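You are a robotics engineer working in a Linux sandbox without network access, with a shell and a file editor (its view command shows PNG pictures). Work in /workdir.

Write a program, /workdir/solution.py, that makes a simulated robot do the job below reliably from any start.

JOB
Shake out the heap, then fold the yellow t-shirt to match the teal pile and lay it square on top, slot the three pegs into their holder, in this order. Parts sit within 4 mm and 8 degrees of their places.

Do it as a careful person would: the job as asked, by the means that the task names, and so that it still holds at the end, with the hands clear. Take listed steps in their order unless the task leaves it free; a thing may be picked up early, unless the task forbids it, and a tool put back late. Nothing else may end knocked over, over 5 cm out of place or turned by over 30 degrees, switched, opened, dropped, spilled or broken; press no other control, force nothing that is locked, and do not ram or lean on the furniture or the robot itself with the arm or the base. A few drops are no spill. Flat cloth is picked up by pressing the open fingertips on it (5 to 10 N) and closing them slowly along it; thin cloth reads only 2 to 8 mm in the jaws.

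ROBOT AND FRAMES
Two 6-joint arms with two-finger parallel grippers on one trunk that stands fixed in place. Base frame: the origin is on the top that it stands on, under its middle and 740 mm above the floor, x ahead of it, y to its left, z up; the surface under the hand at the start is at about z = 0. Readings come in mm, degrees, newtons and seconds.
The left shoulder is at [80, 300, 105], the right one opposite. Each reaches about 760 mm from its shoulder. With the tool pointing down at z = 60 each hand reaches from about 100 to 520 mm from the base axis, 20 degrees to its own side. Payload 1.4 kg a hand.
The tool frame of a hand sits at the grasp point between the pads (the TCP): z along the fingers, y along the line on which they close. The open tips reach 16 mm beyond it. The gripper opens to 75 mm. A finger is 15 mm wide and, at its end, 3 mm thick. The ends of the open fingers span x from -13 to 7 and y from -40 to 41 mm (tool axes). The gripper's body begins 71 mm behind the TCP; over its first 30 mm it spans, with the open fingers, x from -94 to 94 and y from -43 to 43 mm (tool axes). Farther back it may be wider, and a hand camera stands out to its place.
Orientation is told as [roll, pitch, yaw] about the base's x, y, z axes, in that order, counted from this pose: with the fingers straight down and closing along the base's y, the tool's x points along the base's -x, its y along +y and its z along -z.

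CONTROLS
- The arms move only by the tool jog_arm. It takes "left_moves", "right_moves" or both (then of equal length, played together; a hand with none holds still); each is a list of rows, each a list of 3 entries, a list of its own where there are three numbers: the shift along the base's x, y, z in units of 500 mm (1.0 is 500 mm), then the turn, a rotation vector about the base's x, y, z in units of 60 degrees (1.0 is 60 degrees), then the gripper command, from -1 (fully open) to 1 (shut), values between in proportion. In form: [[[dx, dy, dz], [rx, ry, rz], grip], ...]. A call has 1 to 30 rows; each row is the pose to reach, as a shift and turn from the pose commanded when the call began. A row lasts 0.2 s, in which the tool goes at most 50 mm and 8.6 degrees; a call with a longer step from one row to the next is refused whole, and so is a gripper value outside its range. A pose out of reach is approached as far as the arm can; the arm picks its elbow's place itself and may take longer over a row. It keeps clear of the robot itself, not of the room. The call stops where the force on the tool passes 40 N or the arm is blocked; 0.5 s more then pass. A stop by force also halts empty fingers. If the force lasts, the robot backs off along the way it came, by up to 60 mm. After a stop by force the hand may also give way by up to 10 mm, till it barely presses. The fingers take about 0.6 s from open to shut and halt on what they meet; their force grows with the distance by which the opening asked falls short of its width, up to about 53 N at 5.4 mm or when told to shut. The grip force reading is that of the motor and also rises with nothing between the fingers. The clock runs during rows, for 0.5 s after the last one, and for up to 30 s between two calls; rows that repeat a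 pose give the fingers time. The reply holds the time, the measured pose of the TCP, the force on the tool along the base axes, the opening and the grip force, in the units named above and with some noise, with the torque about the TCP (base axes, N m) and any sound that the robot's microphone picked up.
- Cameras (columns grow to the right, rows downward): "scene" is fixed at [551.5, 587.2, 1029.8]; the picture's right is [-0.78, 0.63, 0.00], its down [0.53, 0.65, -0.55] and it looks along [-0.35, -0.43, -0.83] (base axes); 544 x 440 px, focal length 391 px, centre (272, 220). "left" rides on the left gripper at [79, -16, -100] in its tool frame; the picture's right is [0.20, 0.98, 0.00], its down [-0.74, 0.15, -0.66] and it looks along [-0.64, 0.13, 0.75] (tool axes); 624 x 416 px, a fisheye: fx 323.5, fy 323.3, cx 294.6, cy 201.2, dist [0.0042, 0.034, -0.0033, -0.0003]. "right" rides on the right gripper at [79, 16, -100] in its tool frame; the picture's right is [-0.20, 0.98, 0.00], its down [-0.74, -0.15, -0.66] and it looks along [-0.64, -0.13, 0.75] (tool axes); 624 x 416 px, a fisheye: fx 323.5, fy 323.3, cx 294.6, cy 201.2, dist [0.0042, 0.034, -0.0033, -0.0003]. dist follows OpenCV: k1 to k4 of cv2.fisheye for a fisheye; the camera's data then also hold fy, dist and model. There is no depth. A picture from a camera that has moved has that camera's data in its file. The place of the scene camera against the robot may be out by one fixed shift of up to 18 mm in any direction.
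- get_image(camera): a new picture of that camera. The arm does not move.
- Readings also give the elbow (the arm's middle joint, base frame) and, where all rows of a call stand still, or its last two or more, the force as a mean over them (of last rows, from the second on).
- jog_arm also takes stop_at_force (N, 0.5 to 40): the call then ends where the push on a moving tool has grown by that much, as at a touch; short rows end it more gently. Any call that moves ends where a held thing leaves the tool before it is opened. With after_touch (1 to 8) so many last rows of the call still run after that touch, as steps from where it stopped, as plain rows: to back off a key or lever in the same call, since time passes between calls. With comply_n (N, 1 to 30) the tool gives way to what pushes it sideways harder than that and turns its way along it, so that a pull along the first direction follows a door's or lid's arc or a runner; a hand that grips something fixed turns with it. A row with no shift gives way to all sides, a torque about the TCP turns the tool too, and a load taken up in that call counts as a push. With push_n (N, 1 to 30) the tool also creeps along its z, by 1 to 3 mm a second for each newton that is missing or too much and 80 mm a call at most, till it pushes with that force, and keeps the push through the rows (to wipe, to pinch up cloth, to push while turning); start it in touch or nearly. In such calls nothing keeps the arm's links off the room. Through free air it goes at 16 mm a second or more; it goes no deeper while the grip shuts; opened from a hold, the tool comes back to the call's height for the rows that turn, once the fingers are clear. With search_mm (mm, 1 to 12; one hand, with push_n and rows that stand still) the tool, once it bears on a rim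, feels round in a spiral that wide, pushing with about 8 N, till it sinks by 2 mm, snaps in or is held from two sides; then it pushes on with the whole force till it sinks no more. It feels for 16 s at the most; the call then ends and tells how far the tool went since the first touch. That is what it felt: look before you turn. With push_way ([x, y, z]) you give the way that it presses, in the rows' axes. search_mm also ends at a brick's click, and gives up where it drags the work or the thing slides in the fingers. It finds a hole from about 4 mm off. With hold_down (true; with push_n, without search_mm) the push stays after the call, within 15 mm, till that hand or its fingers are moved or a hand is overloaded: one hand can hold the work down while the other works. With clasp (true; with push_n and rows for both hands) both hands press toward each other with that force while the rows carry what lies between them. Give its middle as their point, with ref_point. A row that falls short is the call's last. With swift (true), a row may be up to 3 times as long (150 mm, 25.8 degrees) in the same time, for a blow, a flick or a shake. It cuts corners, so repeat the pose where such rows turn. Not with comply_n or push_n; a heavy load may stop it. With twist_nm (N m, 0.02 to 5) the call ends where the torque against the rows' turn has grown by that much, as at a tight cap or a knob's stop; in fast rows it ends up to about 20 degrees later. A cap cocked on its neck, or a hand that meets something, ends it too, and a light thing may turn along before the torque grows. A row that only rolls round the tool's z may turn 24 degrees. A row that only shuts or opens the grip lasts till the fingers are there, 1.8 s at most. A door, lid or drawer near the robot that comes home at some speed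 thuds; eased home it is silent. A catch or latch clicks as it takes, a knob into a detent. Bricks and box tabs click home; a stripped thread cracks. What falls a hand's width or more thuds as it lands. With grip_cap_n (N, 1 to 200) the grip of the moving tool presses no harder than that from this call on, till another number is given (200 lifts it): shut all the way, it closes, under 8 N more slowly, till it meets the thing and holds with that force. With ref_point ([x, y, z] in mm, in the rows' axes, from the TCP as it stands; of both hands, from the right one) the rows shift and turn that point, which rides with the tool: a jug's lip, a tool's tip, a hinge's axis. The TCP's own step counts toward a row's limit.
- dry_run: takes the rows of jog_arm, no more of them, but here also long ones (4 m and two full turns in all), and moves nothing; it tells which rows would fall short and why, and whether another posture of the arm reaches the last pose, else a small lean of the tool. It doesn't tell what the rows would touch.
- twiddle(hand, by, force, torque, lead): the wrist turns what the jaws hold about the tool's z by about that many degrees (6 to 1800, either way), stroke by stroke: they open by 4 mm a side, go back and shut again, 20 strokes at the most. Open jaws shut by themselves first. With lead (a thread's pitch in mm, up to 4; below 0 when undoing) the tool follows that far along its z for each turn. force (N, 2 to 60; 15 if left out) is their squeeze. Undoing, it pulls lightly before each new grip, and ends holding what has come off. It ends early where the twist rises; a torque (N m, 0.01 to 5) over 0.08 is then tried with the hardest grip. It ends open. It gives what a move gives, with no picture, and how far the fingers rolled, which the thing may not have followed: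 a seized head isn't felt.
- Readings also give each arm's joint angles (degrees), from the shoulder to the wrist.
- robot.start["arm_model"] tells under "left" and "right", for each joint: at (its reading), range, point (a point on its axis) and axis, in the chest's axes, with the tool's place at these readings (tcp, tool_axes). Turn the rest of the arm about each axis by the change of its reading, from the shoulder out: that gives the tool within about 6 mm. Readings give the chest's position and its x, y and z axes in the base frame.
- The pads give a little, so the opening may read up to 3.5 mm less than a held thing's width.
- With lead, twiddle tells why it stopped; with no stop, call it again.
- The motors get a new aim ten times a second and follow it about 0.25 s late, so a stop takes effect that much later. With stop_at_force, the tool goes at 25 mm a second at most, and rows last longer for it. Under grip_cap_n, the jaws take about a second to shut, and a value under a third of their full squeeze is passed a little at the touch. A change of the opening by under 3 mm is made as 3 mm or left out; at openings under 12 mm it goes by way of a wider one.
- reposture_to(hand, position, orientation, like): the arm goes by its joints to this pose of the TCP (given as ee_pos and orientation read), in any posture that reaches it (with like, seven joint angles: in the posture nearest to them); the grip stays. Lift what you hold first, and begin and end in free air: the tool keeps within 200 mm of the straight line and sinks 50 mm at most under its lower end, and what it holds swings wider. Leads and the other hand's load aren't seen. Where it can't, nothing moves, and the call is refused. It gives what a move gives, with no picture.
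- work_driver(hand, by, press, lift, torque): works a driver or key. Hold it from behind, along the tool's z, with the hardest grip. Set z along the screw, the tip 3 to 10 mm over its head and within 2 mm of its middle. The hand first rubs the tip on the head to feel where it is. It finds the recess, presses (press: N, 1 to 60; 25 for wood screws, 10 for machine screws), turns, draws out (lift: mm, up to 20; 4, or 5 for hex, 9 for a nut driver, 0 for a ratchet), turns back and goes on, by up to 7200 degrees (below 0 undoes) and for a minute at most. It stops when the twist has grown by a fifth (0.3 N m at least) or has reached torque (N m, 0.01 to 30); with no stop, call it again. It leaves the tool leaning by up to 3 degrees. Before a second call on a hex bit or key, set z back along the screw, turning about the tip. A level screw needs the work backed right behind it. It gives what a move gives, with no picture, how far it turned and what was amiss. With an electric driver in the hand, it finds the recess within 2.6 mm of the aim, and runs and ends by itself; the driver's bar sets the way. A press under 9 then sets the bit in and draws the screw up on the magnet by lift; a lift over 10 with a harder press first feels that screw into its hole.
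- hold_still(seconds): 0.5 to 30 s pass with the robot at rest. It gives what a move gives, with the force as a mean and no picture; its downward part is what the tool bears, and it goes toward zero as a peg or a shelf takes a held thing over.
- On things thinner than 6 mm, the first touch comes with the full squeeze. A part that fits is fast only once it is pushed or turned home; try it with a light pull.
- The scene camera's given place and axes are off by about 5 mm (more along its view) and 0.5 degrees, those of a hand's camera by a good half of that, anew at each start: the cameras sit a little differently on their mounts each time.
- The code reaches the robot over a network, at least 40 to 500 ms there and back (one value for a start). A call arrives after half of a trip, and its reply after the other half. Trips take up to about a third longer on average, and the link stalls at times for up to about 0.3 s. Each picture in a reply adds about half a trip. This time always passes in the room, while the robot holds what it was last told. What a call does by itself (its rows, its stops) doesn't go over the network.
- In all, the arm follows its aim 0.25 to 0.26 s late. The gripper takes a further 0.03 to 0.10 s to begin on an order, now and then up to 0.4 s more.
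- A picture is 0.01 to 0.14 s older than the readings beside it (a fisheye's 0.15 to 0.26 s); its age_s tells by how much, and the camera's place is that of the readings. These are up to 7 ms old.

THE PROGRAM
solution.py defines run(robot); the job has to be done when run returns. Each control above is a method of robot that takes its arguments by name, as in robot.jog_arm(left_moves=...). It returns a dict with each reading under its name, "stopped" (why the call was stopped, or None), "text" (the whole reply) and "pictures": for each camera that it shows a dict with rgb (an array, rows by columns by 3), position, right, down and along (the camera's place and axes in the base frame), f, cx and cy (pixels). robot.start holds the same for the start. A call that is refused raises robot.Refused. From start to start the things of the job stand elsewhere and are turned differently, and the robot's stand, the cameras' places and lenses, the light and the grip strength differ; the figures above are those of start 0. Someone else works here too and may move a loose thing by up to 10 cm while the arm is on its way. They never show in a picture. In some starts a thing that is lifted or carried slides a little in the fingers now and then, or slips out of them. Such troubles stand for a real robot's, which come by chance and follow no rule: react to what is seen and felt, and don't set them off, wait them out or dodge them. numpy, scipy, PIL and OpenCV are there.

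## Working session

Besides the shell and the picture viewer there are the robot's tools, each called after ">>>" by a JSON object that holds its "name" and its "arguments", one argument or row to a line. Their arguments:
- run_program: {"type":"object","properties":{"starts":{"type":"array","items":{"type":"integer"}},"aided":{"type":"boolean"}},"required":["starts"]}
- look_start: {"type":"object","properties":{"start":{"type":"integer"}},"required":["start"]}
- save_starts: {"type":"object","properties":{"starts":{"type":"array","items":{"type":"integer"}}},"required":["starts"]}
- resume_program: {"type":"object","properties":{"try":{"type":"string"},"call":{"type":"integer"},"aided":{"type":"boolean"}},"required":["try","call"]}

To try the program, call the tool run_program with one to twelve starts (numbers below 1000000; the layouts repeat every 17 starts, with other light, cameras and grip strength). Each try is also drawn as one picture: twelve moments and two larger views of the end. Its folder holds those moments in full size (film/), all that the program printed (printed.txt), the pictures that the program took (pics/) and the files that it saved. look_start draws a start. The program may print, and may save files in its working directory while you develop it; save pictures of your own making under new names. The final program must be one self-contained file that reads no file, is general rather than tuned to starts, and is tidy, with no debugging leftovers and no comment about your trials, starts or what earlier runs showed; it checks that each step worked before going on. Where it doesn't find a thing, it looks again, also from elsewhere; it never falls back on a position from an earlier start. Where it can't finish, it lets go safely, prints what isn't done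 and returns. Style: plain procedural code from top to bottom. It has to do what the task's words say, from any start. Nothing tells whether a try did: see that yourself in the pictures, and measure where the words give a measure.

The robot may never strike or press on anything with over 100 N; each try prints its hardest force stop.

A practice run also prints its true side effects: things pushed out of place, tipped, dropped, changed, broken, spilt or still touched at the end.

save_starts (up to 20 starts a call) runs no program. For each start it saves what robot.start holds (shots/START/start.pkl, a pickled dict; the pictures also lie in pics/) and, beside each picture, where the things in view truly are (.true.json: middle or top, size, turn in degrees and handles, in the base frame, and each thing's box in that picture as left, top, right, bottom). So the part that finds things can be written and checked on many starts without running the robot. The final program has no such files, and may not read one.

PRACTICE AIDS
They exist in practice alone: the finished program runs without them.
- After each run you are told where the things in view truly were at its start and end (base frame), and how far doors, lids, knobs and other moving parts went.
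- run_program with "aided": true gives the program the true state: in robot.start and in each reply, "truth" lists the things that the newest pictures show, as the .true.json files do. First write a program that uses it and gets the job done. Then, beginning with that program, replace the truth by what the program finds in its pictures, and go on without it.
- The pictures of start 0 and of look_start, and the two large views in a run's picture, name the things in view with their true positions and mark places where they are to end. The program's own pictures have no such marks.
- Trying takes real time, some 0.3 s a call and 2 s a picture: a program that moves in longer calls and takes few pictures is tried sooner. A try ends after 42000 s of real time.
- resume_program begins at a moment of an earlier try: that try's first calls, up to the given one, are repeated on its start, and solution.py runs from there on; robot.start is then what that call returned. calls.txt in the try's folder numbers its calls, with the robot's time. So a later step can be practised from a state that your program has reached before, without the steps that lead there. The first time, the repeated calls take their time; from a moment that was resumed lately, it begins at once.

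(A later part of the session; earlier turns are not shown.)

```bash
cd /workdir; cat src/b_see.py src/c_cloth.py
```

```text
# ---------------------------------------------------------------- seeing

def look(camera):
    reply = state["robot"].get_image(camera=camera)
    keep(camera, reply)  #dbg
    return reply["pictures"][camera]


def project(picture, points):
    axes = np.array([picture["right"], picture["down"], picture["along"]], float)
    q = (points - np.array(picture["position"], float)) @ axes.T
    if "dist" in picture:
        r = np.hypot(q[..., 0], q[..., 1]) + 1e-9
        theta = np.arctan2(r, q[..., 2])
        scale = theta * np.polyval(list(picture["dist"])[::-1] + [1], theta ** 2) / r
    else:
        scale = 1 / np.maximum(q[..., 2], 1)
    return (picture["cx"] + picture["f"] * q[..., 0] * scale,
            picture["cy"] + picture.get("fy", picture["f"]) * q[..., 1] * scale)


def grid(centre, half, step, along=AHEAD):
    """Places on the table, row by row along `along`; `half` is the half length and half width."""
    s, t = np.meshgrid(*[np.arange(-v, v + step / 2, step) for v in np.broadcast_to(half, 2)], indexing="ij")
    return np.asarray(centre[:2], float) + s[..., None] * along + t[..., None] * left_of(along)


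def sample(picture, points):
    """The picture's colours at a grid of points; black where it does not show them."""
    u, v = project(picture, points)
    smooth = cv2.GaussianBlur(np.asarray(picture["rgb"], np.float32), (0, 0), 0.6)
    return cv2.remap(smooth, u.astype(np.float32), v.astype(np.float32), cv2.INTER_LINEAR)


def top_view(picture, places, z):
    return sample(picture, np.dstack([places, np.full(places.shape[:2], float(z))]))


def disc(pixels):
    return cv2.getStructuringElement(cv2.MORPH_ELLIPSE, (int(pixels) | 1, int(pixels) | 1))


def morph(mask, operation, pixels):
    return cv2.morphologyEx(mask.astype(np.uint8), operation, disc(pixels)) > 0


def yellowness(view):
    r, g, b = view[..., 0], view[..., 1], view[..., 2]
    return np.where(r > g - 12, (g - b - 0.7 * (r - g)) / (g + 60), 0)


def yellow(view, step):
    """Yellow cloth, with the narrow highlights on it that the camera shows as white."""
    cloth = yellowness(view) > 0.11
    white = (view[..., :2].min(-1) > 246) & ~cloth
    narrow = white & ~morph(morph(white, cv2.MORPH_OPEN, 24 / step), cv2.MORPH_DILATE, 16 / step)
    return cloth | (narrow & morph(cloth, cv2.MORPH_DILATE, 20 / step))


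def teal(view, step):
    r, g, b = view[..., 0], view[..., 1], view[..., 2]
    return (np.minimum(g, b + 15) - r) / (g + 40) > 0.13


def patches(picture, colour, centre, half, step, heights):
    """Points of the table under each thing of a colour that fills these heights; the largest comes first."""
    places = grid(centre, half, step)
    views = [top_view(picture, places, z) for z in heights]
    mask = morph(np.all([colour(v, step) for v in views], 0), cv2.MORPH_OPEN, 4 / step)
    weight = np.clip(yellowness(views[0]) - 0.15, 0.001, 0.1) if colour is yellow else mask
    found = []
    for outline in cv2.findContours(mask.astype(np.uint8), cv2.RETR_EXTERNAL, cv2.CHAIN_APPROX_NONE)[0]:
        if cv2.contourArea(outline) * step ** 2 > 120:
            found.append(cv2.drawContours(np.zeros(mask.shape, np.uint8), [outline], -1, 1, -1) > 0)
    return [places[inside] for inside in sorted(found, key=lambda inside: -weight[inside].sum())]


def footprint(*search):
    return (patches(*search) + [np.zeros((0, 2))])[0]


def nearby(points, p, radius):
    return points[np.linalg.norm(points - p[:2], axis=1) < radius]


def tip_of(points, out):
    reach = points @ out
    return points[reach > reach.max() - 3].mean(0)


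def corner_of(points, side, end):
    """Where a thing's side and end meet; `side` and `end` point outward, at right angles."""
    p = tip_of(points, unit(side + end))
    for _ in range(2):
        back, inward = (p - points) @ end, (p - points) @ side
        along_side = points[(back > 12) & (back < 36)]
        along_end = points[(inward > 6) & (inward < 32)]
        if min(len(along_side), len(along_end)) < 10:
            break
        p = side * np.percentile(along_side @ side, 99) + end * np.percentile(along_end @ end, 99)
    return p


def farthest_pair(points):
    hull = cv2.convexHull(points.astype(np.float32))[:, 0].astype(float)
    apart = np.linalg.norm(hull[:, None] - hull, axis=-1)
    return hull[list(np.unravel_index(apart.argmax(), apart.shape))]


def box_of(points, toward=AHEAD):
    """Middle, axis (the one nearest to `toward`), length and width of the tightest box."""
    centre, _, degrees = cv2.minAreaRect(points.astype(np.float32))
    axis = max((heading(degrees + k) for k in (0, 90, 180, 270)), key=lambda d: d @ toward)
    return np.array(centre), axis, np.ptp(points @ axis), np.ptp(points @ left_of(axis))


def see_shirt(thick=8):
    """The shirt's footprint in the scene camera, with the arms out of the way."""
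    park()
    points = footprint(look("scene"), yellow, (350, 80), (290, 480), 2, (1, thick))
    if len(points) < 2000:
        raise Setback("the yellow shirt is not in sight")
    return points + state["scene shift"]


def look_down(hand, target, height=360):
    """A picture from as nearly straight above `target` as the hand's camera gets."""
    start = state["robot"].start["pictures"][hand]
    p0, R0 = state["start pose"][hand]
    mount = R0.T @ (np.array(start["position"]) - p0)
    sight = R0.T @ unit(np.array(start["along"]) - 0.25 * np.array(start["down"]))
    out = unit(target[:2] - BASE[hand])
    other = balls(OTHER[hand], joints(OTHER[hand], *pose(OTHER[hand])))
    options = []
    for back, aside in product(range(-80, 400, 40), (0, -60, 60)):
        eye = target + at(left_of(out) * aside - out * back, height)
        R = turn(target - eye, np.arange(0, 360, 10)) @ Rot.align_vectors([unit(target - eye)], [sight])[0].as_matrix()
        p = eye - R @ mount
        q = joints(hand, p, R)
        cost = np.hypot(back, aside) + 0.3 * abs(q[:, 5]) + 10 * strain(hand, q, other, 100)
        options.append((cost.min(), p[cost.argmin()], R[cost.argmin()]))
    fly({hand: min(options, key=lambda o: o[0])[1:]}, above=170, opening=75)
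    go(shifted([hand], 0))
    return look(hand)


# ---------------------------------------------------------------- holding cloth

HOVER = 55  # how far the hand stands back to look at what it is to pinch


def held(hand):
    return reading(hand, "grip_width") > 0.8


def spot(p, inward, depth, find, camera=None, trust=0):
    """A place to pinch, `depth` mm in from the cloth's edge at p. `find` picks p anew from the points seen around it.

    `camera` is the side on which the hand's camera is to be, if it matters, and `trust` the weight that p keeps
    along the camera's line of sight.
    """
    p = np.asarray(p[:2], float)
    return {"seen": p, "p": p, "inward": unit(inward), "depth": depth, "find": find, "camera": camera, "trust": trust}


def tip_spot(p, out, depth, inward=None, camera=None):
    """On the tip of the cloth at p, which points along `out`."""
    def find(near):
        return tip_of(near - np.outer(((near - p) @ left_of(out)) ** 2 / 60, out), out)
    return spot(p, -out if inward is None else inward, depth, find, camera)


def edge_spot(points, side, end, back, depth, slant=0, camera=None, trust=0):
    """On the edge that faces `side`, `back` mm from its corner with the edge that faces `end`;
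    the pinch goes in by `slant` degrees askew, toward the diagonal."""
    def find(near):
        return corner_of(near, side, end) - end * back
    return spot(find(points), -heading(slant) @ [side, end], depth, find, camera, trust)


def pinch_axes(spots, slope):
    """Tool axes for closing across each edge, with the inner fingertip raised by `slope` degrees."""
    options = []
    for turns in product((0, 180), repeat=len(spots)):
        wishes = {}
        for (h, s), extra in zip(spots.items(), turns):
            R = tool(angle(s["inward"]) + 90 + extra, s["inward"] * slope)
            if s["camera"] is None or R[:2, 0] @ s["camera"] > 0:
                wishes[h] = np.array([at(s["p"] - R[:2, 2] * HOVER / 2, HOVER), at(s["p"] - s["inward"] * 4, 8),
                                      at(s["p"] + s["inward"] * s["depth"], 3)]), R
        if len(wishes) == len(spots):
            options.append(plan(wishes, SAME_SLOPE))
    axes, cost = min(options, key=lambda o: o[1])
    trace({h: (at(s['p'], 3), axes[h]) for h, s in spots.items()}, None, cost)  #dbg
    return axes


def jaws(s, R):
    """The line from the outer to the inner fingertip for a pinch at this spot."""
    across = R[:, 1] * np.sign(R[:2, 1] @ s["inward"])
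    return across * min(75, (s["depth"] + 13) / np.hypot(*across[:2]))


def over(spots, axes, height, back=0):
    """Poses with the lower fingertip this high over each spot; the arms sag as the tool pitches."""
    poses = {}
    for h, s in spots.items():
        R, line = axes[h], jaws(s, axes[h])
        middle = s["p"] + s["inward"] * s["depth"] - line[:2] / 2 - R[:2, 2] * back
        poses[h] = at(middle, height + abs(line[2]) / 2 + 16 * abs(R[2, 0])), R
    return poses


def aim(spots, thick, slope, above):
    """Bring the open hands over the spots and correct these by the hands' cameras; gives the tool axes."""
    axes = pinch_axes(spots, slope)
    for _ in range(3):
        state["opening"].update({h: np.linalg.norm(jaws(s, axes[h])) for h, s in spots.items()})
        fly(over(spots, axes, HOVER, HOVER / 2), above)
        moved = 0
        for h, s in spots.items():
            picture, floor = look(h), 1 + 10 * abs(axes[h][2, 0])
            near = nearby(footprint(picture, yellow, s["p"], 85, 1, (floor, floor + thick)), s["p"], 70)
            if len(near) < 150:
                raise Setback("the cloth is not where it was seen")
            change = s["find"](near) - s["p"]
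            log('  refine', h, s['p'].round(), change.round(1))  #dbg
            sight = unit(s["p"] - picture["position"][:2])
            s["p"] = s["p"] + change - sight * np.clip(change @ sight, -30, 30) * s["trust"]
            s["camera"] = axes[h][:2, 0]
            moved = max(moved, np.linalg.norm(change))
        if moved > 5:
            axes = pinch_axes(spots, slope)
        if moved < 24:
            break
    return axes


def pinch(spots, thick, slope, above):
    """Set one fingertip inside each edge and sweep the edge against it with the other."""
    axes = aim(spots, thick, slope, above)
    go(over(spots, axes, thick + 16), over(spots, axes, 3), step=24)
    if V['pics']: [look(h) for h in spots]  #dbg
    rows = {}
    for h, s in spots.items():
        (p, R), line = pose(h), jaws(s, axes[h])
        closing = line * [1, 1, -np.sign(line[2])] / 2
        rows[h] = [(p + closing * (1 - share), R, state["opening"][h] * share)
                   for share in (1, 1, 1, 1, 0.8, 0.6, 0.4, 0.2, 0, 0)]
    play(rows, push_n=V['push'], push_way=[0, 0, -1])
    for h, s in spots.items():
        state["grip"][h] = dict(s, pose=pose(h))


def take(spots, thick=6, slope=6, above=110, least=0.8):
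    """Pinch the cloth at these spots, deeper where a hand gets less than `least` mm of it."""
    for attempt in range(3):
        pinch(spots, thick, slope, above)
        spots = {h: dict(s, depth=s["depth"] + 7, trust=0) for h, s in spots.items()
                 if reading(h, "grip_width") < (least if attempt < 2 else 0.8)}
        if not spots:
            return
        log('MISS', list(spots))  #dbg
        let_go({h: -s["inward"] * 20 for h, s in spots.items()})
    raise Setback("the fingers do not get hold of the cloth")


def carry(stations, care=ALONG_EDGE, floor=0, **options):
    """Move with cloth in the hands and check that it is still there."""
    route = planned(stations, care, floor)
    for _ in range(2):
        stopped = go(*route, **options)
        if not all(held(h) for h in route[0]):
            raise Setback("the cloth slipped from the fingers")
        if not stopped:
            return
        away = [sum(np.linalg.norm(p - pose(h)[0]) for h, (p, _) in station.items()) for station in route]
        route = route[np.argmin(away):]
    raise Setback("the arm was stopped: " + stopped)


def let_go(sweeps, gap=16):
    """Open the hands and brush the pinched edges flat, each along its sweep."""
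    if V['pics'] or V.pop('once', 0): [look(h) for h in sweeps]  #dbg
    raised = {h: (pose(h)[0] + UP * abs(pose(h)[1][2, 1]) * gap / 2, pose(h)[1]) for h in sweeps}
    route = planned([{h: (p + at(sweeps[h] * share, rise), R) for h, (p, R) in raised.items()}
                     for share, rise in ((1, 4), (1.3, 60))], 1)
    state["opening"].update({h: reading(h, "grip_width") + gap for h in sweeps})
    go(raised, *route, step=28, wait=3)


def span():
    return np.linalg.norm(pose("left")[0] - pose("right")[0])


def midpoint():
    return (pose("left")[0] + pose("right")[0])[:2] / 2


def tension():
    across = unit(pose("left")[0] - pose("right")[0])
    return (np.array(reading("right", "wrist_force")) - reading("left", "wrist_force")) @ across / 2


def follow(hand, rotation, lean):
    """Tool axes that keep the fingertips' edge along the pinched cloth, turned by `rotation` since the pinch;
    `lean` is how far the fingertips point toward the cloth."""
    grip = state["grip"][hand]
    inward = at(grip["inward"], 0)
    edge = np.cross(UP, inward)
    edge *= np.sign(edge @ grip["pose"][1][:, 0])
    return axes_from(rotation @ edge, rotation @ inward * np.tan(np.radians(lean)) - UP)


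def pair(centre, half, z, yaw=0, hang=0, lean=10):
    """Both hands `half` mm to the left and right of a centre, turned with the cloth that they hold:
    the line between them to `yaw`, and the cloth about that line by `hang` degrees."""
    grips = state["grip"]
    line = at(left_of(heading(yaw)), 0)
    swing = turn(UP, angle(line) - angle(grips["left"]["pose"][0] - grips["right"]["pose"][0]))
    return {h: (at(centre, z) + SIDE[h] * half * line, follow(h, turn(line, hang) @ swing, lean)) for h in HANDS}


def fold(line, out, rise, end, lean, brush, sweep=180):
    """Turn the held cloth over, like a page, about a line; `out` points from the line toward the hands."""
    hinge = at(left_of(out), 0)
    apart = np.sign((pose("left")[0] - pose("right")[0]) @ hinge) * hinge
    stations = [{} for _ in range(10)]
    for h, grip in state["grip"].items():
        inside = grip["inward"] * grip["depth"]
        radius = (grip["seen"] + inside - line[h]) @ out
        start, goal = pose(h)[0], at(grip["p"] + inside - 2 * radius * out, end) + SIDE[h] * apart * V['taut']
        log('  fold', h, 'radius', round(radius), 'start', start.round(), 'nominal', (grip['p'] + inside).round(), 'goal', goal.round())  #dbg
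        for station, t in zip(stations, np.linspace(0.1, 1, 10)):
            station[h] = (start + (goal - start) * (1 - np.cos(np.pi * t)) / 2 + UP * radius * rise * np.sin(np.pi * t),
                          follow(h, turn(hinge, -sweep * t), 6 + (lean - 6) * t))
    carry(stations, step=34)
    V['once'] = 1  #dbg
    let_go({h: -brush * (g["inward"] - 2 * out * (g["inward"] @ out)) for h, g in state["grip"].items()})
```

```bash
cd /workdir; cat src/d_shirt.py src/job15.py src/z_dbg.py
```

```text
# ---------------------------------------------------------------- shaking out

def choose_lane(pile):
    """The shirt is laid out straight ahead, or askew by as much as keeps its sleeve off the things on the right."""
    picture = look_down("right", np.array([440, pile[0][1] + 90, 0]), 300)
    found = [points for colour in (green, red) for points in patches(picture, colour, (490, -300), (60, 250), 2, (10,))
             if len(points) > 120]
    state["skew"] = np.clip((np.concatenate(found + [[[0, -400]]])[:, 1].max() + 275) / 7.4, 0, 13)
    log('  skew', state['skew'], [f[:, 1].max() for f in found if len(f)])  #dbg


def lane(distance):
    """The point of the shirt's middle line that lies this far from the hem."""
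    return np.array([V['hemx'], 1.5 * state["skew"]]) + distance * heading(state["skew"])


def take_heap():
    """Pinch the heap at the two points of its outline that lie farthest apart, dragging it within reach first."""
    for _ in range(3):
        centre = see_shirt().mean(0)
        points = footprint(look_down("left", at(centre, 0)), yellow, centre, 280, 1.5, (1, 6))
        a, b = sorted(farthest_pair(points), key=lambda p: -p[1])
        spots = {"left": tip_spot(a, unit(a - b), 27, camera=-AHEAD), "right": tip_spot(b, unit(b - a), 27, camera=-AHEAD)}
        far = [h for h in HANDS if np.linalg.norm(spots[h]["p"] - BASE[h]) > 585]
        if not far:
            return take(spots, above=160)
        hand, s = OTHER[far[0]], spots[far[0]]
        take({hand: s}, above=160)
        goal = np.array([400, 35 + SIDE[hand] * 25])
        carry([shifted([hand], UP * 25), {hand: (at(goal, 25), pose(hand)[1])}, {hand: (at(goal, 12), pose(hand)[1])}])
        let_go({hand: -s["inward"] * 22})
    raise Setback("the shirt is out of reach")


def shake_and_lay():
    """Hang the shirt between the hands, pull it taut, shake it and draw it flat onto the table."""
    def hands(x, z):
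        return {h: (np.array([x, 8 * state["skew"] + SIDE[h] * half, z]), tool(0)) for h in HANDS}

    care = (0.2, 1, 0.2)
    half = max(span() / 2, 160)
    carry([shifted(HANDS, UP * 130), hands(380, 430)], care)
    excess = 0
    while half < 240:
        before, step = span() / 2, min(35 if half < 180 else 25, 249 - half)
        half = before + step
        carry([hands(380, 430)], care)
        excess += max(0, half - span() / 2)
        half = span() / 2
        log('span', span(), 'tension', tension(), 'excess', excess)  #dbg
        if half - before < step * 0.6 or tension() > 7:
            break
    half -= min(excess, 25) + 3
    (p, R), (q, S) = planned([hands(380, 430)], care)[-1].values()
    jerk = np.array([60, 0, -40])
    play({"left": [(p + jerk * k, R, 0) for k in (0, 1, 0, 1, 0)], "right": [(q + jerk * k, S, 0) for k in (0, 1, 0, 1, 0)]},
         swift=True)
    carry([hands(222, 360)], care, rest=1)
    carry([hands(x, z) for x, z in ((247, 330), (318, 251), (434, 134), (520, 45), (548, 16))], care)
    let_go({h: np.array([6.0, SIDE[h] * 22]) for h in HANDS}, 24)


def body_frame(points):
    """Middle of the hem, direction toward the collar, width and fill of the shirt's lower body."""
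    along = AHEAD
    for _ in range(3):
        s = points @ along
        body = points[s < np.percentile(s, 0.5) + 190]
        _, along, length, width = box_of(body, along)
    s, t = body @ along, body @ left_of(along)
    hem = along * np.percentile(s, 2) + left_of(along) * np.mean(np.percentile(t, [2, 98]))
    log('  body', hem.round(), angle(along).round(1), 'width', width.round(), 'fill', (4 * len(body) / length / width).round(2), 'length', np.ptp(points @ along).round(), 'span', np.ptp(points @ left_of(along)).round())  #dbg
    return hem, along, width, 4 * len(body) / (length * width)


def take_hem(points, along, left, camera=None, slants=(0, 0)):
    """Pinch the hem at its corners, the left hand at the one that lies toward `left`."""
    s = points @ along
    end = points[s < s.min() + 80]
    side = left_of(along) * np.sign(left_of(along) @ left)
    take({h: edge_spot(end, -along, SIDE[h] * side, 22 - slant / 2, 25, slant, camera) for h, slant in zip(HANDS, slants)})
    state["scene shift"] = state["scene shift"] + np.mean([g["p"] - g["seen"] for g in state["grip"].values()], 0)
    log('  scene shift', state['scene shift'].round(1))  #dbg


def lay_by_hem():
    """Hang the shirt by its hem and draw it flat onto the table, hem toward the robot."""
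    half, start, skew, far = state["half"] + 2, midpoint(), state["skew"], 435
    path = ((0.03, 120, 40), (0.2, 260, 70), (0.5, 390, 85), (1, V['top'], 90))
    carry([pair(start + (lane(far) - start) * share, half, z, skew * share, hang)
           for share, z, hang in path if z > pose("left")[0][2]], rest=2)
    path = ((1, V['drop'], 85), (0.8, 300, 75), (0.5, 195, 55), (0.22, 90, 35), (0.06, 32, 15), (0, 10, 0))
    carry([pair(lane(21 + (far - 21) * share), half, z, skew, hang, 20) for share, z, hang in path], step=40)
    let_go({h: -26 * heading(skew - SIDE[h] * 11) for h in HANDS})


def turn_over(points, along):
    """Lay the shirt crosswise by its hem and take the hem again with the hands changed."""
    left = left_of(AHEAD)
    take_hem(points, along, left, left, (0, 20))
    half, (x0, y0) = span() / 2, midpoint()
    carry([pair((x, y), half, z, yaw, hang, 15) for x, y, z, yaw, hang in
           ((x0 + 10, y0, 120, 0, 40), (x0 + 60, y0, 260, 0, 70), (380, y0, 410, 10, 90), (380, 130, 410, 35, 90),
            (360, 220, 340, 60, 85), (325, 200, 230, 80, 65), (310, 110, 90, 90, 35), (310, 45, 12, 90, 0))])
    let_go({h: -26 * left - 5 * SIDE[h] * AHEAD for h in HANDS})
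    take_hem(see_shirt(), left, AHEAD, -AHEAD)
    state["half"], (x0, y0) = span() / 2, midpoint()
    carry([pair((x, y), state["half"], z, yaw, hang) for x, y, z, yaw, hang in
           ((x0, y0 + 10, 120, -90, 40), (x0 + 20, y0 + 40, 260, -70, 70), (380, 70, 400, -35, 90), (440, 40, 420, 0, 90))])


# ---------------------------------------------------------------- folding

def sleeve_spot(points, hem, along, hand):
    out = SIDE[hand] * left_of(along)
    s = (points - hem) @ along
    return tip_spot(tip_of(points[(s > 275) & (s < 375)], out), out, V['sdepth'], camera=-AHEAD)


def spread_sleeves(points, hem, along):
    """Pull both sleeves taut."""
    take({h: sleeve_spot(points, hem, along, h) for h in HANDS})
    centre, half = midpoint(), span() / 2
    yaw = angle(pose("left")[0] - pose("right")[0]) - 90
    wide = min(half + V['spull'], 236)
    carry([pair(centre, half + 8, V['slift'], yaw), pair(centre, wide, V['slift'], yaw), pair(centre, wide, 16, yaw)],
          step=30, rest=1)
    log('  spread', 2 * half, 2 * wide, span(), tension())  #dbg
    carry([pair(centre, span() / 2 - 6, 10, yaw)])
    let_go({h: SIDE[h] * 24 * left_of(heading(yaw)) for h in HANDS})


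def fold_side(points, hem, along, hand, widths):
    """Fold the side and sleeve that lie toward this hand onto the shirt's back, `widths` from its middle
    at the chest and at the hem."""
    out = SIDE[hand] * left_of(along)
    end = points[(points - hem) @ along < 80]
    far = np.linalg.norm(corner_of(end, out, -along) - BASE[OTHER[hand]]) > V['sfar']
    corner = edge_spot(end, out, -along, *((V['sback'], V['hdepth'], 35) if far else (20, 21, 0)), camera=-AHEAD)
    take({hand: sleeve_spot(points, hem, along, hand), OTHER[hand]: corner})
    fold({hand: hem + out * (widths[0] + V['in_top']), OTHER[hand]: hem + out * (widths[1] + V['in_hem'])},
         out, V['rise'], 12, V['trail'], V['brush'])


def edges(points, hem, along, hand):
    """How far the side toward this hand lies from the shirt's middle, at the chest and at the hem."""
    s, t = (points - hem) @ along, SIDE[hand] * (points - hem) @ left_of(along)
    found = np.array([np.percentile(t[abs(s - level) < 35], 99.5) for level in (325, 45)])
    log('  edges', hand, found.round())  #dbg
    return found


def corner_spots(points, along, back, depth, slant, trust):
    """The side edges of a strip, near its far end."""
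    s = points @ along
    return {h: edge_spot(points[s > s.max() - 90], SIDE[h] * left_of(along), along, back, depth, slant, -along, trust)
            for h in HANDS}


def fold_in_half(points, along, length):
    """Lay the shoulders over the hem, so that the shirt becomes this long."""
    line = tip_of(points, along) - along * (length + V['loss'])
    take(corner_spots(points, along, V['cback'], V['cdepth'], V['cslant'], 0.5), thick=12, slope=V['cslope'])
    fold({h: line for h in HANDS}, along, V['crise'], V['cend'], V['clean'], V['cdepth'], V['csweep'])


# ---------------------------------------------------------------- the pile

PILE_TOP = 50


def see_pile(centre=(300, -400), toward=AHEAD):
    """Middle, long axis, length and width of the teal pile in the scene camera."""
    points = footprint(look("scene"), teal, centre, 330, 2, (12, PILE_TOP))
    if len(points) < 5000:
        raise Setback("the teal pile is not in sight")
    box = box_of(points + state["scene shift"], toward)
    log('  pile', box[0].round(), angle(box[1]).round(1), box[2].round(), box[3].round(), 'shift', state['scene shift'].round())  #dbg
    return box


def measure_pile():
    park((300, -400), 200)
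    centre = see_pile()[0]
    box = box_of(footprint(look_down("right", at(centre, PILE_TOP), 260), teal, centre, 240, 2, (30, PILE_TOP - 2)))
    log('  pile by hand', box[0].round(), angle(box[1]).round(1), box[2].round(), box[3].round())  #dbg
    return box


def box_from_edge(colour, box, R, heights):
    """A folded shirt's box, seen by the right hand from the posture in which it holds the edge."""
    for _ in range(3):
        centre, out, depth, width = box
        place = at(centre + out * (depth / 2 - 40) + np.multiply(V['pcam'], 25), heights[-1] + 110)
        axes = plan({"right": (place, turn(UP, angle(out)) @ R)}, V['pcare'])[0]["right"]
        fly({"right": (place, axes)}, 150, 75)
        points = footprint(look("right"), colour, centre, 240, 2, heights)
        if len(points) < 3000:
            raise Setback("a folded shirt is not where it was seen")
        middle, out, _, _ = box_of(points, out)
        sight, size = max(((out, depth), (left_of(out), width), (-left_of(out), width)), key=lambda o: -o[0] @ V['pcam'])
        box = middle + sight * (np.percentile((points - middle) @ sight, 99.5) - size / 2), out, depth, width
        log('  raw', np.round(box_of(points, out)[2:]))  #dbg
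        log('  box', colour.__name__, box[0].round(), angle(box[1]).round(1), 'moved', (box[0] - centre).round())  #dbg
        if np.linalg.norm(box[0] - centre) < 30:
            break
    return box


def middle_spot(box):
    """In the middle of a folded shirt's edge."""
    centre, out, depth, _ = box
    centre = centre - AHEAD * V['pmid']

    def find(near):
        reach = (near - centre)[abs((near - centre) @ left_of(out)) < 30] @ out
        return centre + out * np.percentile(reach, 99)
    return spot(centre + out * depth / 2, -out, V['pdepth'], find, np.array(V['pcam']))


def stack(packet, pile):
    """Lift the folded shirt by its edge and draw it onto the pile."""
    hand = "right"
    R = turn(UP, -angle(packet[1])) @ pinch_axes({hand: middle_spot(packet)}, V['pslope'])[hand]
    centre, axis, _, _ = box_from_edge(teal, pile, R, (30, PILE_TOP - 2))
    middle, out, depth, _ = packet = box_from_edge(yellow, packet, R, (8, 22))
    take({hand: middle_spot(packet)}, thick=22, slope=V['pslope'], least=3)
    start, R = pose(hand)
    swing = turn(UP, angle(axis) - angle(out))
    end = centre + swing[:2, :2] @ (start[:2] - middle) + axis * V['pout']
    hang = (start[:2] - middle) @ out + depth / 2
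    top = PILE_TOP + hang + V['pclear']
    log('  stack end', end.round(), 'hang', round(hang))  #dbg

    def above_pile(back, z, lean=0):
        return {hand: (at(end - axis * back, z), turn(at(left_of(axis), 0), lean) @ swing @ R)}

    upright = -V['pslope']
    carry([{hand: (start + at(-out * back, z), turn(at(left_of(out), 0), lean) @ R)}
           for back, z, lean in ((5, 50, 0), (25, hang * 0.7, upright / 2), (25, top - start[2], upright))],
          V['pcare'], step=34)
    for c in ('scene', hand): look(c)  #dbg
    carry([above_pile(hang * V['pvia'], top, upright)], V['pcare'], step=30)
    carry([above_pile(hang + V['pdrag'], top, V['plean'])], V['pcare'], step=20, rest=3)
    for c in ('scene', hand): look(c)  #dbg
    carry([above_pile(back * (hang + V['pdrag']), PILE_TOP + z * hang, V['plean'] * back) for back, z in V['ppath']] +
          [above_pile(0, PILE_TOP + V['pend'])], V['pcare'], floor=PILE_TOP - 20, step=V['pstep'])
    for c in ('scene', hand): look(c)  #dbg
    let_go({hand: V['pbrush'] * axis}, V['pgap'])
def survey(hand, p, z=0, height=360):
    look_down(hand, at(p, z), height)
def job():
    choose_lane(measure_pile())
    take_heap(); shake_and_lay()
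    points = see_shirt(); hem, along, _, _ = body_frame(points)
    survey('left', hem + along * 170, height=280)
    if V['A']: turn_over(points, along)
    else:
        take_hem(points, along, left_of(AHEAD)); state['half'] = span() / 2
    lay_by_hem()
    points = see_shirt(); hem, along, _, _ = body_frame(points)
    survey('left', hem + along * 340, height=280)
    if V['spull']:
        spread_sleeves(points, hem, along)
        points = see_shirt(); hem, along, _, _ = body_frame(points)
    widths = np.array([94.5, 94.5])
    for hand in V['order']:
        fold_side(points, hem, along, hand, widths)
        points = see_shirt(12)
        widths = 94.5 - 0.6 * np.clip(edges(points, hem, along, hand) - 94.5, -20, 20)
    edges(points, hem, along, V['order'][0])
    survey('right', hem + along * 250, height=330); park()
    fold_in_half(points, along, V["clen"])
    points = see_shirt(22)
    out = heading(V['pside'])
    packet = box_of(footprint(look_down('left', at(points.mean(0), 15), 280), yellow, points.mean(0), 240, 2, (8, 22)), out)
    log('  packet', packet, box_of(points, out))
    park((300, -400), 200); pile = see_pile(toward=out)[:2] + ((189, 229) if V['pside'] else (229, 189))
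    stack(packet, pile)
    look_down('right', at(pile[0], 60), 280); park((300, -450), 200); look('scene')
def run(robot):
    begin(robot); V.update(VAR[which(robot)]); log(V)
    try: job()
    except Setback as e: log('STOPPED', e); print('STOPPED', e); look('scene')
    finally: dump()
DEF = dict(trace=0, pics=0, A=0, push=7, taut=3, top=430, drop=370, hemx=165, order=('left', 'right'), spull=40, slift=30, sdepth=22,
    sfar=450, sback=6, hdepth=25, in_top=4, in_hem=8, rise=.75, trail=25, brush=22,
    cslant=30, cback=18, cdepth=28, cslope=15, crise=.7, cend=16, loss=17, clen=222, clean=15, csweep=160,
    pdepth=45, pslope=15, pout=0, plean=0, pclear=30, pdrag=0, ppath=((.93, .98), (.6, .7), (.25, .36), (.06, .18)), pend=16, pstep=26, pbrush=45, pgap=18)
FX = ((.5, 8, .5), (.2, .1, .1), (.2, .1, .1)); FY = ((.2, .1, .1), (.5, 8, .5), (.2, .1, .1))
M = dict(pside=-90, pcam=(-1, 0), pcare=FX, pmid=8, pvia=1.4, pdrag=15)
P = dict(pside=90, pcam=(-1, 0), pcare=FX, pmid=8, pvia=.8, pslope=11)
E = dict(pside=0, pcam=(0, -1), pcare=FY, pmid=0, pvia=.4, pdrag=-10)
VAR = {i: dict(DEF, **dict(v, A=int(i % 17 in (0,2,3,5,6,7,9,10,11,14)))) for i, v in {
 1: dict(M), 4: dict(E, spull=0), 8: dict(E, pdepth=32, pbrush=32, sfar=999), 13: dict(M, pdepth=58, pbrush=58, spull=0, crise=.55),
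 15: dict(P, cback=28), 16: dict(M, pdepth=32, pbrush=32, sfar=0, order=('right', 'left')), 12: dict(M, pdrag=50, pclear=10, spull=0),
 2: dict(P, pdepth=58, pbrush=58, spull=0), 3: dict(E, pdepth=58, pbrush=58, crise=.85), 5: dict(M, pslope=25, order=('right', 'left')), 0: dict(M, pmid=20), 6: dict(M, spull=0, pdrag=0, cback=10)}.items()}
import time, pickle, inspect
V = {}
def log(*a):
    with open('log.txt', 'a') as f: print(*a, file=f)
def where():
    names = [f.function for f in inspect.stack(0)[2:]]
    names = names[:names.index('run')] if 'run' in names else names
    names = [n for n in names if n not in ('g', 'play', 'follow', 'look', 'job', '<dictcomp>', '<listcomp>')]
    return '.'.join(names[::-1][:3]) or 'job'
def note(rows):
    r = state['readings']; state['n'] += 1
    extra = [l for l in r['text'].split('\n') if not l.startswith(('time_s', 'left_', 'right_', 'chest', 'stop')) and 'allow a turn' not in l]
    log('#%d' % state['n'], where(), 't', r['time_s'], 'wall %.0f' % (time.time() - state['t0']), r['stopped'] or '', extra or '')
    for h in rows:
        log('   ', h, pose(h)[0].round(1), 'err', (pose(h)[0] - rows[h][-1][0]).round(), r[h + '_orientation'], 'F', r[h + '_wrist_force'], 'w', r[h + '_grip_width'])
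def keep(c, r):
    state['n'] += 1; tag = where(); p = r['pictures'][c]
    state['log'].append((tag, c, dict({k: v for k, v in state['readings'].items() if k not in ('pictures', 'text')}, n=state['n'], truth=r.get('truth')), p))
    cv2.imwrite('v%03d_%s_%s.jpg' % (state['n'], tag, c), np.asarray(p['rgb'])[:, :, ::-1], [1, 90])
    if 'truth' in r and V.get('pegs'):
        log('  TRUTH #%d' % state['n'], *[(t['name'][:5], t['centre'], t['yaw'], t['tilt']) for t in r['truth'] if 'red' in t['name'] or 'holder' in t['name'] or 'laundry' in t['name'] and c == 'scene'])
    if 'truth' in r and c == 'scene':
        state['truth'] = r['truth']
        for t in r['truth']:
            if 'yellow' in t['name']: log('  TRUTH #%d' % state['n'], {k: np.round(v, 2).tolist() for k, v in t.items() if k not in ('name', 'box')})
            elif 'teal' in t['name'] and t['centre'][2] > 30: log('  TRUTH pile', t['centre'], t['yaw'])
def dump():
    L = [(t, c, r, dict(p, rgb=cv2.imencode('.png', np.asarray(p['rgb']))[1])) for t, c, r, p in state['log']]
    pickle.dump(L, open('log.pkl', 'wb'))
def begin(robot):
    state.update(robot=robot, readings=robot.start, opening={h: 75 for h in HANDS}, grip={}, t0=time.time(), n=0, log=[], truth=robot.start.get('truth'))
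    state['scene shift'] = np.zeros(2); state['start pose'] = {h: pose(h) for h in HANDS}
def truth(name): return [t for t in state['truth'] if name in t['name']]
def which(robot):
    k = robot.start['pictures']['scene']['position']
    return min(IDS, key=lambda i: np.linalg.norm(np.subtract(IDS[i], k)))
def trace(st, wishes, cost):
    if not V.get('trace'): return
    q = {h: joints(h, *st[h]) for h in st}
    log('    plan', where(), '%.2f' % cost, *['%s p%s q%s x%s z%s s%.0f ex%.0f' % (h[0], st[h][0].round().astype(int), q[h].round().astype(int), st[h][1][:, 0].round(1), st[h][1][:, 2].round(1), strain(h, q[h][None], balls(OTHER[h], q[OTHER[h]]) if len(q) > 1 else None, 0)[0], np.degrees(np.arccos(np.clip(st[h][1][:, 0] @ wishes[h][1][:, 0], -1, 1))) if wishes else 0) for h in st])
def show(P): return '%s %s' % (P[0].round(1), Rot.from_matrix(P[1]).as_euler('xyz', degrees=True).round(1))
```

```bash
cd /workdir; cat src/e_pegs.py src/job16.py; cat src/build.sh; cat src/fake.py
```

```text
# ---------------------------------------------------------------- pegs and holder

SLOTS = (30.0, 0.0, -30.0)  # places of the slots across the holder
SLOT_FLOOR, RAIL_TOP = 8, 16
TABLE_END = 575  # beyond this x the cameras see the room


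def greenness(view):
    r, g, b = view[..., 0], view[..., 1], view[..., 2]
    return (g - r - np.maximum(0, b - g + 8)) / (g + 30)


def redness(view):
    r, g, b = view[..., 0], view[..., 1], view[..., 2]
    return (r - g - 2.5 * np.maximum(0, g - b)) / (r + 30) - 0.12


def green(view, step):
    return greenness(view) > 0.03


def red(view, step):
    return (redness(view) > 0.08) & (view[..., 0] > 70)


def holder_shape(hit):
    """How far inside the holder's green parts each line of sight passes; `hit` gives its x and y at a height."""
    levels = [hit(z) for z in (SLOT_FLOOR, RAIL_TOP)]
    outline = np.max([np.minimum(47 - abs(x), 50 - abs(y)) for x, y in levels], 0)
    slots = [np.min([np.minimum(41 - abs(x), 7.8 - abs(y - slot)) for x, y in levels], 0) for slot in SLOTS]
    return np.minimum(outline, -np.max(slots, 0))


def peg_shape(hit):
    levels = [(hit(z), length) for z, length in ((0.5, 10), (3, 28), (8.5, 38), (14, 28), (16.5, 10))]
    return np.max([np.minimum(np.minimum(38 + x, length - x), 6 - abs(y)) for (x, y), length in levels], 0)


def fit(picture, colour, shape, guess, half, doubt):
    """Pose of a thing, near a guess, at which its shape covers the pixels of its colour best, and the misfit.

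    `doubt` tells how far the guess may be off: shifts and turns along the thing's own axes.
    """
    p, R = guess
    local = grid((0, 0), half, 1)
    points = p + np.dstack([local, np.full(local.shape[:2], 10)]) @ R.T
    view = sample(picture, points)
    level = colour(view)
    dim = view.max(-1) < 0.42 * np.percentile(view.max(-1), 70)
    glare = (view.min(-1) > 215) | ((view.min(-1) > 150) & (redness(view) > -0.1))
    hidden = (dim & (level < 0.1)) | glare | (red(view, 1) & (colour is greenness))
    clear = ~morph(hidden, cv2.MORPH_DILATE, 3)
    target = np.clip(0.4 + 5 * level, 0, 1)
    eye, doubt = np.array(picture["position"], float), np.array(doubt, float)

    def moved(change):
        return p + R @ (change * doubt)[:3], R @ cv2.Rodrigues(np.radians((change * doubt)[3:]))[0]

    def misfit(change, blur, used):
        q, S = moved(change)
        origin, sight = (eye - q) @ S, (points[used] - eye) @ S
        inside = shape(lambda z: (origin[:2] + sight[:, :2] * (z - origin[2]) / sight[:, 2:]).T)
        wrong = 0.5 + 0.5 * np.tanh(inside / blur) - target[used]
        return np.concatenate([np.tanh(1.5 * wrong) * blur / 1.5, change * 2.5])

    change = np.zeros(6)
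    for blur, skip in ((5, 3), (2, 2), (0.8, 1)):
        used = clear & (np.indices(clear.shape) % skip == 0).all(0)
        found = least_squares(misfit, change, args=(blur, used), max_nfev=12)
        change = found.x
    state['fit'] = view, target, clear, np.arctanh(misfit(change, 0.8, np.ones(clear.shape, bool))[:-6].reshape(clear.shape) * 1.5 / .8) / 1.5 + target  #dbg
    return moved(change), (abs(found.fun) > 0.38).sum() / max(1, target[used].sum())


def combined(a, b):
    """Pose b, given in the frame of pose a."""
    return a[0] + a[1] @ b[0], a[1] @ b[1]


def inverse(a):
    return -a[1].T @ a[0], a[1].T


def flat(points):
    """A level pose that lies along these points, with its x away from the robot."""
    _, axis, length, width = box_of(points)
    axis = axis if length > width else left_of(axis)
    return at(box_of(points)[0], 0), turn(UP, angle(axis * np.sign(axis[0])))


def holder_in(picture, guess=None):
    """The holder's pose in a hand's picture, or None."""
    guesses = [guess] if guess else []
    for points in patches(picture, green, np.array(picture["position"]) + [80, 0, 0], 300, 2, (12,)):
        centre, axis, length, width = box_of(points)
        if 60 < min(length, width) and max(length, width) < 135:
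            guesses += [(at(centre, 0), turn(UP, angle(axis) + extra)) for extra in (0, 90)]
    for guess in guesses:
        holder, misfit = fit(picture, greenness, holder_shape, guess, 64, (10, 10, 10, 3, 3, 6))
        log('  holder', show(holder), 'misfit', round(misfit, 3))  #dbg
        if misfit < 0.15:
            return holder
    return None


def pegs_in(picture, centre, half, holder):
    """The rough poses of the pegs that are not in the holder."""
    found = []
    for points in patches(picture, red, centre, half, 1, (20,)):
        p, R = flat(points)
        length, width = np.ptp((points - p[:2]) @ R[:2, :2], axis=0)
        log('  red', p.round(), round(angle(R[:, 0])), round(length), round(width))  #dbg
        if 25 < length < 105 and width < 36 and p[0] < TABLE_END:
            found.append((p + R[:, 0] * (38 - length / 2 + 2) + UP * 8, R))
    return found


def seat(holder, slot):
    return combined(holder, (np.array([0, slot, SLOT_FLOOR]), np.eye(3)))


def seated(picture, holder, slot):
    """Whether a peg is seen lying in this slot."""
    place = seat(holder, slot)
    top = place[0] + np.dstack([grid((-18, 0), (14, 3), 1), np.full((29, 7), 17)]) @ place[1].T
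    if red(sample(picture, top), 1).mean() < 0.7:
        return False
    peg, misfit = fit(picture, redness, peg_shape, place, (50, 15), (5, 5, 0.3, 0.2, 0.3, 5))
    off = combined(inverse(place), peg)
    log('  seated', slot, show(off), 'misfit', round(misfit, 3))  #dbg
    return misfit < 0.2 and abs(off[0][0]) < 4.5 and abs(off[0][1]) < 2.5 and abs(angle(off[1][:, 0])) < 3.5


def survey_pegs(centre):
    """The holder, its empty slots and the loose pegs, seen from above."""
    for shift in ((0, 0), (0, -120), (0, 140), (0, 300)):
        picture = look_down("right", at(centre + shift, 0), 270)
        holder = holder_in(picture)
        if holder:
            empty = [slot for slot in SLOTS if not seated(picture, holder, slot)]
            full = [seat(holder, slot)[0] for slot in SLOTS if slot not in empty]
            loose = [peg for peg in pegs_in(picture, centre + shift, 260, holder)
                     if all(np.linalg.norm((peg[0] - p)[:2]) > 12 for p in full)]
            if loose or not empty:
                return holder, empty, sorted(loose, key=lambda peg: np.linalg.norm(peg[0] - holder[0]))
    raise Setback("the holder or a peg is not in sight")


def settle(hand, goal, within):
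    """Go to a pose, and again while the soft joints leave the hand off it."""
    for _ in range(4):
        go({hand: goal}, step=30)
        if np.linalg.norm(pose(hand)[0] - goal[0]) < within:
            break


def pick_peg(peg, holder):
    """Take a peg by the upper half of its middle; gives its pose in the hand."""
    hand = "right"
    for _ in range(4):
        places = np.array([at(peg[0], 8), at(peg[0], 48)])
        R = plan({hand: (places, tool(angle(peg[1][:, 0])))}, SAME_SLOPE)[0][hand]
        fly({hand: (at(peg[0], 50) - 8 * peg[1][:, 0], R)}, 70, 40)
        picture, before = look(hand), peg
        near = pegs_in(picture, peg[0], 130, holder)
        if not near:
            raise Setback("the peg is not where it was seen")
        rough = min(near, key=lambda other: np.linalg.norm(other[0] - peg[0]))
        peg, misfit = fit(picture, redness, peg_shape, rough, (55, 22), (8, 5, 1, 0.3, 0.5, 8))
        log('  peg', show(peg), 'misfit', round(misfit, 3), 'was', show(before))  #dbg
        if np.linalg.norm((peg[0] - before[0])[:2]) < 20:
            break
    R = turn(UP, angle(peg[1][:, 0]) - angle(before[1][:, 0])) @ R
    go({hand: (at(peg[0], 34), R)}, {hand: (at(peg[0], 12), R)}, step=24)
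    go(shifted([hand], 0), rest=3, push_n=V['tpush'], push_way=[0, 0, -1])
    ground = pose(hand)[0][2]
    settle(hand, (at(peg[0], ground + V['delta']), R), 1.8)
    look(hand)  #dbg
    go(shifted([hand], 0), opening=0, rest=3)
    p, R = pose(hand)
    lying = at(p, ground), axes_from(np.cross(R[:, 1], UP), -R[:, 2])
    log('  ground', round(ground, 1), 'delta', round(p[2] - ground, 1))  #dbg
    return combined(inverse(pose(hand)), lying)


def insert_peg(grasp, holder, slot):
    """Line the held peg up with a slot, by what the hand's camera shows of both, and push it home."""
    hand = "right"

    def hand_at(height):
        p, R = combined(seat(holder, slot), inverse(grasp))
        return p + UP * height, R

    high = hand_at(V['carry'])
    go({hand: (at(pose(hand)[0], high[0][2]), pose(hand)[1])}, {hand: high}, step=30)
    for attempt in range(3):
        for k in range(V['looks']):
            picture = look(hand)
            if reading(hand, "grip_width") < 8:
                raise Setback("the peg slipped from the fingers")
            holder = holder_in(picture, holder)
            if not holder:
                raise Setback("the holder is not where it was seen")
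            peg, misfit = fit(picture, redness, peg_shape, combined(pose(hand), grasp), (55, 18), (6, 4, 0.2, 0.1, 0.3, 0.2))
            grasp = combined(inverse(pose(hand)), peg)
            off = combined(inverse(seat(holder, slot)), peg)
            log('  align', show(off), 'misfit', round(misfit, 3), 'grasp', grasp[0].round(1))  #dbg
            if k and abs(off[0][0]) < 1.5 and abs(off[0][1]) < 0.7 and abs(angle(off[1][:, 0])) < 0.7 and off[0][2] < 14:
                break
            go({hand: hand_at(V['hover'])}, step=20)
        z = pose(hand)[0][2]
        if V['search']: go(shifted([hand], 0), rest=3, push_n=V['ipush'], push_way=[0, 0, -1], search_mm=V['search'])
        else: go(shifted([hand], 0), rest=7, push_n=V['ipush'], push_way=[0, 0, -1])
        picture = look(hand)
        holder = holder_in(picture, holder) or holder
        peg, misfit = fit(picture, redness, peg_shape, combined(pose(hand), grasp), (55, 18), (6, 4, 0.2, 0.1, 0.3, 0.2))
        off = combined(inverse(seat(holder, slot)), peg)
        log('  PUSHED sank', round(z - pose(hand)[0][2], 1), show(off))  #dbg
        if off[0][2] < 5:
            break
        go({hand: hand_at(V['hover'] + 1)}, step=20)
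    go(shifted([hand], 0), opening=24, rest=2)
    go(shifted([hand], UP * 45), step=20)


def slot_pegs(centre):
    """Put the loose pegs into the empty slots until all three are seen filled."""
    for _ in range(5):
        holder, empty, loose = survey_pegs(centre)
        if not empty:
            return
        centre = (holder[0] + loose[0][0])[:2] / 2
        slot = max(empty, key=lambda s: np.linalg.norm(seat(holder, s)[0] - loose[0][0]))
        try:
            insert_peg(pick_peg(loose[0], holder), holder, slot)
        except Setback as setback:
            log('SETBACK', setback)  #dbg
            go(shifted(["right"], UP * 40), opening=30)
    raise Setback("not all pegs are in the holder")
def job():
    park((300, -400), 200)
    home = centre, axis, length, width = see_pile()
    goal = np.array([min(centre[0] + 12, 294), -59 - 158])
    push_board(centre, axis, width, goal - centre)
    park(); pile = see_pile(goal)
    push_board(pile[0], pile[1], pile[3], home[0] + [6, 0] - pile[0], 90)
    park((300, -450), 200); see_pile()
    slot_pegs(home[0] + [220, 20])
def run(robot):
    begin(robot); V.update(VAR[which(robot)]); log(V)
    try: job()
    except Setback as e: log('STOPPED', e); print('STOPPED', e); look('scene')
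    finally: dump()
DEF = dict(pegs=1, pics=1, boff=14, blean=18, bopen=64, bpush=5, bstep=18, tpush=2, delta=7, carry=20, looks=4, hover=11, search=4, ipush=6)
VAR = {i: dict(DEF, **v) for i, v in {
 0: dict(), 1: dict(search=0), 2: dict(blean=12, search=0, ipush=3), 3: dict(blean=25), 4: dict(bopen=40, search=0), 5: dict(bpush=8, ipush=10),
 6: dict(bpush=3, search=0), 7: dict(bopen=20, delta=9), 8: dict(bstep=30, search=0, delta=9), 9: dict(blean=25, bpush=8, search=2), 12: dict(blean=5, search=0), 13: dict(blean=25, bopen=40, bstep=30)}.items()}
cd /workdir/src; cat a_arm.py b_see.py c_cloth.py d_shirt.py $(ls e_*.py 2>/dev/null) z_dbg.py ids.py $1 > ../solution.py
import pickle, json, numpy as np, sys, os, cv2, time
from scipy.spatial.transform import Rotation as Rot
sys.path.insert(0,'/workdir/dev'); import cam
class Refused(Exception): pass
def sym(pts,x0,y0): return np.array([(x0+s,y0+t) for t,s in pts]+[(x0+s,y0-t) for t,s in pts[::-1]],float)
FLAT=[(160,0),(160,262),(205,258),(242,338),(135,395),(55,428),(0,410)]
def rect(c,yaw,l,w):
    u=np.array([np.cos(np.radians(yaw)),np.sin(np.radians(yaw))]); v=np.array([-u[1],u[0]])
    return np.array([np.array(c[:2])+u*a*l/2+v*b*w/2 for a,b in((1,1),(1,-1),(-1,-1),(-1,1))])
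class Fake:
    Refused=Refused
    def __init__(s,i,ns):
        s.ns=ns; s.start=pickle.load(open(f'/workdir/shots/{i}/start.pkl','rb'))
        s.T=s.start['truth']=json.load(open(f'/workdir/shots/{i}/pics/000_scene.true.json'))['things']
        s.r=dict(s.start); s.r['text']=''; s.bad=[]; s.stage='heap'; s.drag=np.zeros(2); s.hook(); s.shut=False; s.gap=[]
        t=[t for t in s.T if 'teal' in t['name']][0]; s.pile=np.array(t['centre'][:2]); s.yaw=t['yaw']-90
        s.mount={}
        for h in('left','right'):
            p,R=s.pose(h); c=s.start['pictures'][h]; s.mount[h]={k:R.T@(np.array(c[k])-(p if k=='position' else 0)) for k in('position','right','down','along')}
        s.rays={}
    def pose(s,h): return np.array(s.r[h+'_ee_pos']),Rot.from_euler('xyz',s.r[h+'_orientation'],degrees=True).as_matrix()@np.diag([-1.,1,-1])
    def shirt(s):
        V=s.ns['V']; sk=s.ns['state'].get('skew',0); y=8*sk; k=s.stage
        if k=='heap': return np.array([t for t in s.T if 'yellow' in t['name']][0]['corners'])[:,:2]+s.drag,0,2
        if k=='s1': return sym([(158,0),(158,250),(200,240),(245,315)],240,y),0,2
        if k=='cross': return sym(FLAT,0,0)@np.array([[0,1],[-1,0]])+[310,24],0,2
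        y=0; hx=V.get('hemx',160); P=sym(FLAT,0,0); T=lambda P: P@s.ns['turn'](s.ns['UP'],sk)[:2,:2].T+s.ns['lane'](0)
        if k=='flat': return T(P),0,2
        sg=1 if V.get('order',['left'])[0]=='left' else -1; P[:,1]=y+sg*np.minimum(sg*(P[:,1]-y),94)
        if k=='f1': return T(P),0,3
        P[:,1]=np.clip(P[:,1],y-94,y+94)
        if k=='f2': return T(P),0,3
        if k=='half': return T(rect((85,0),0,226,188)),0,5
        return rect(s.pile,s.yaw,226,188),52,0
    def hook(s):
        import inspect
        def wrap(name,after):
            f=s.ns[name]
            def g(*a,**k):
                r=f(*a,**k); after([x.function for x in inspect.stack(0)]); return r
            s.ns[name]=g
        def lg(names):
            if 'take' in names: return
            if 'take_heap' in names: s.drag=s.drag+s.ns['pose'](list(s.ns['state']['grip'])[-1])[0][:2]-list(s.ns['state']['grip'].values())[-1]['p']
            for n,k in dict(shake_and_lay='s1',turn_over='cross',lay_by_hem='flat',fold_side='f2' if s.stage=='f1' else 'f1',fold_in_half='half',stack='on').items():
                if n in names: s.stage=k
        wrap('let_go',lg)
    def jog_arm(s,swift=False,**kw):
        r=dict(s.r); n=0; TIP=s.ns['TIP']; tr={}
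        for h in('left','right'):
            v=kw.get(h+'_moves'); p0,R0=s.pose(h); tr[h]=[(p0+R0@TIP,R0)]*30
            if not v: continue
            assert 1<=len(v)<=30 and n in(0,len(v)); n=len(v); pl,Rl=p0,R0
            for j,(d,w,g) in enumerate(v):
                p=p0+np.array(d)*500; R=Rot.from_rotvec(np.array(w)*60,degrees=True).as_matrix()@R0
                k=3 if swift else 1
                assert np.linalg.norm(p-pl)<=50*k and np.degrees(Rot.from_matrix(R@Rl.T).magnitude())<=8.6*k,(h,p,pl,np.degrees(Rot.from_matrix(R@Rl.T).magnitude()))
                q=s.ns['joints'](h,p+R@TIP,R)
                if (q<[-148,-88,35,-88,-88,-118]).any() or (q>[173,118,175,88,88,118]).any() or min(q[2]-127,q[2]+.35*q[3]-150)>0: s.bad.append((r['time_s'],h,p.round().tolist(),q.round().tolist()))
                if h=='right' and kw.get('push_n') and g<0 and (s.stage in('half','on')) and 'push_board' in [x.function for x in __import__('inspect').stack(0)]:
                    d=(p[:2]-s.pile)[1]
                    if abs(d)<114: s.pile=s.pile+[0,d-np.sign(d)*114]
                pl,Rl=p,R; tr[h][j]=(p+R@TIP,R)
            r[h+'_ee_pos']=p.round(2).tolist(); r[h+'_orientation']=Rot.from_matrix(R@np.diag([-1.,1,-1])).as_euler('xyz',degrees=True).round(2).tolist()
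            r[h+'_grip_width']=max(3.9,(1-g)*37.5)
        B=[s.ns['balls'](h,np.array([s.ns['joints'](h,*a) for a in tr[h][:n]])) for h in('left','right')]; RAD=s.ns['RADII']
        g=s.ns['gap'](*B).min(); pole=min((np.linalg.norm(b[...,:2],axis=-1)-RAD).min() for b in B); low=min((b[:,:-1,2]-RAD[:-1]).min() for b in B)
        if g<28 or pole<48 or low<2: s.gap.append((r['time_s'],round(g),round(pole),round(low)))
        shut=min(r['left_grip_width'],r['right_grip_width'])<4
        s.shut=shut
        r['time_s']=round(r['time_s']+n*.2+.7,1); s.r=r
        return r
    def get_image(s,camera):
        c={k:(np.array(v) if isinstance(v,list) else v) for k,v in s.start['pictures'][camera].items()}
        if camera!='scene':
            p,R=s.pose(camera)
            for k,v in s.mount[camera].items(): c[k]=R@v+(p if k=='position' else 0)
        im=np.zeros_like(c['rgb']); im[:]=(150,105,70); P,z,lay=s.shirt()
        def draw(P,z,col):
            Q=np.concatenate([np.linspace(a,b,30) for a,b in zip(P,np.roll(P,-1,0))])
            cv2.fillPoly(im,[np.clip(cam.project(c,np.c_[Q,np.full(len(Q),z)]),-2e3,2e3).astype(np.int32)],col)
        if z==0:
            for k in(0,6,12,18,24)[:lay]: draw(P,k,(235,190,60))
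        for k in(8,20,30,40,50): draw(rect(s.pile,s.yaw,229,189),k,(70,160,165))
        t=[t for t in s.T if 'holder' in t['name']][0]; draw(rect(t['centre'],t['yaw'],94,100),16,(70,130,90))
        if z: draw(P,z+10,(235,190,60))
        c['rgb']=im; s.r=dict(s.r,time_s=round(s.r['time_s']+.4,1))
        return {'pictures':{camera:c},'truth':s.T}
    def hold_still(s,seconds): return s.r
if __name__=='__main__':
    import warnings; warnings.simplefilter('ignore')
    os.makedirs('/tmp/fk',exist_ok=True); os.chdir('/tmp/fk'); os.system('rm -f *.jpg')
    for i in sys.argv[1:]:
        ns={}; exec(compile(open('/workdir/solution.py').read(),'/workdir/solution.py','exec'),ns); t=time.time()
        open('log.txt','w'); f=Fake(int(i),ns); ns['run'](f); print('END',i,f.r['time_s'],'cpu %.0f'%(time.time()-t),'bad',list({b[0]:b for b in f.bad}.values())[:12],'gap',f.gap,flush=True); os.system('grep -E "UNREACH|NO |STOP" log.txt|head -3')
```

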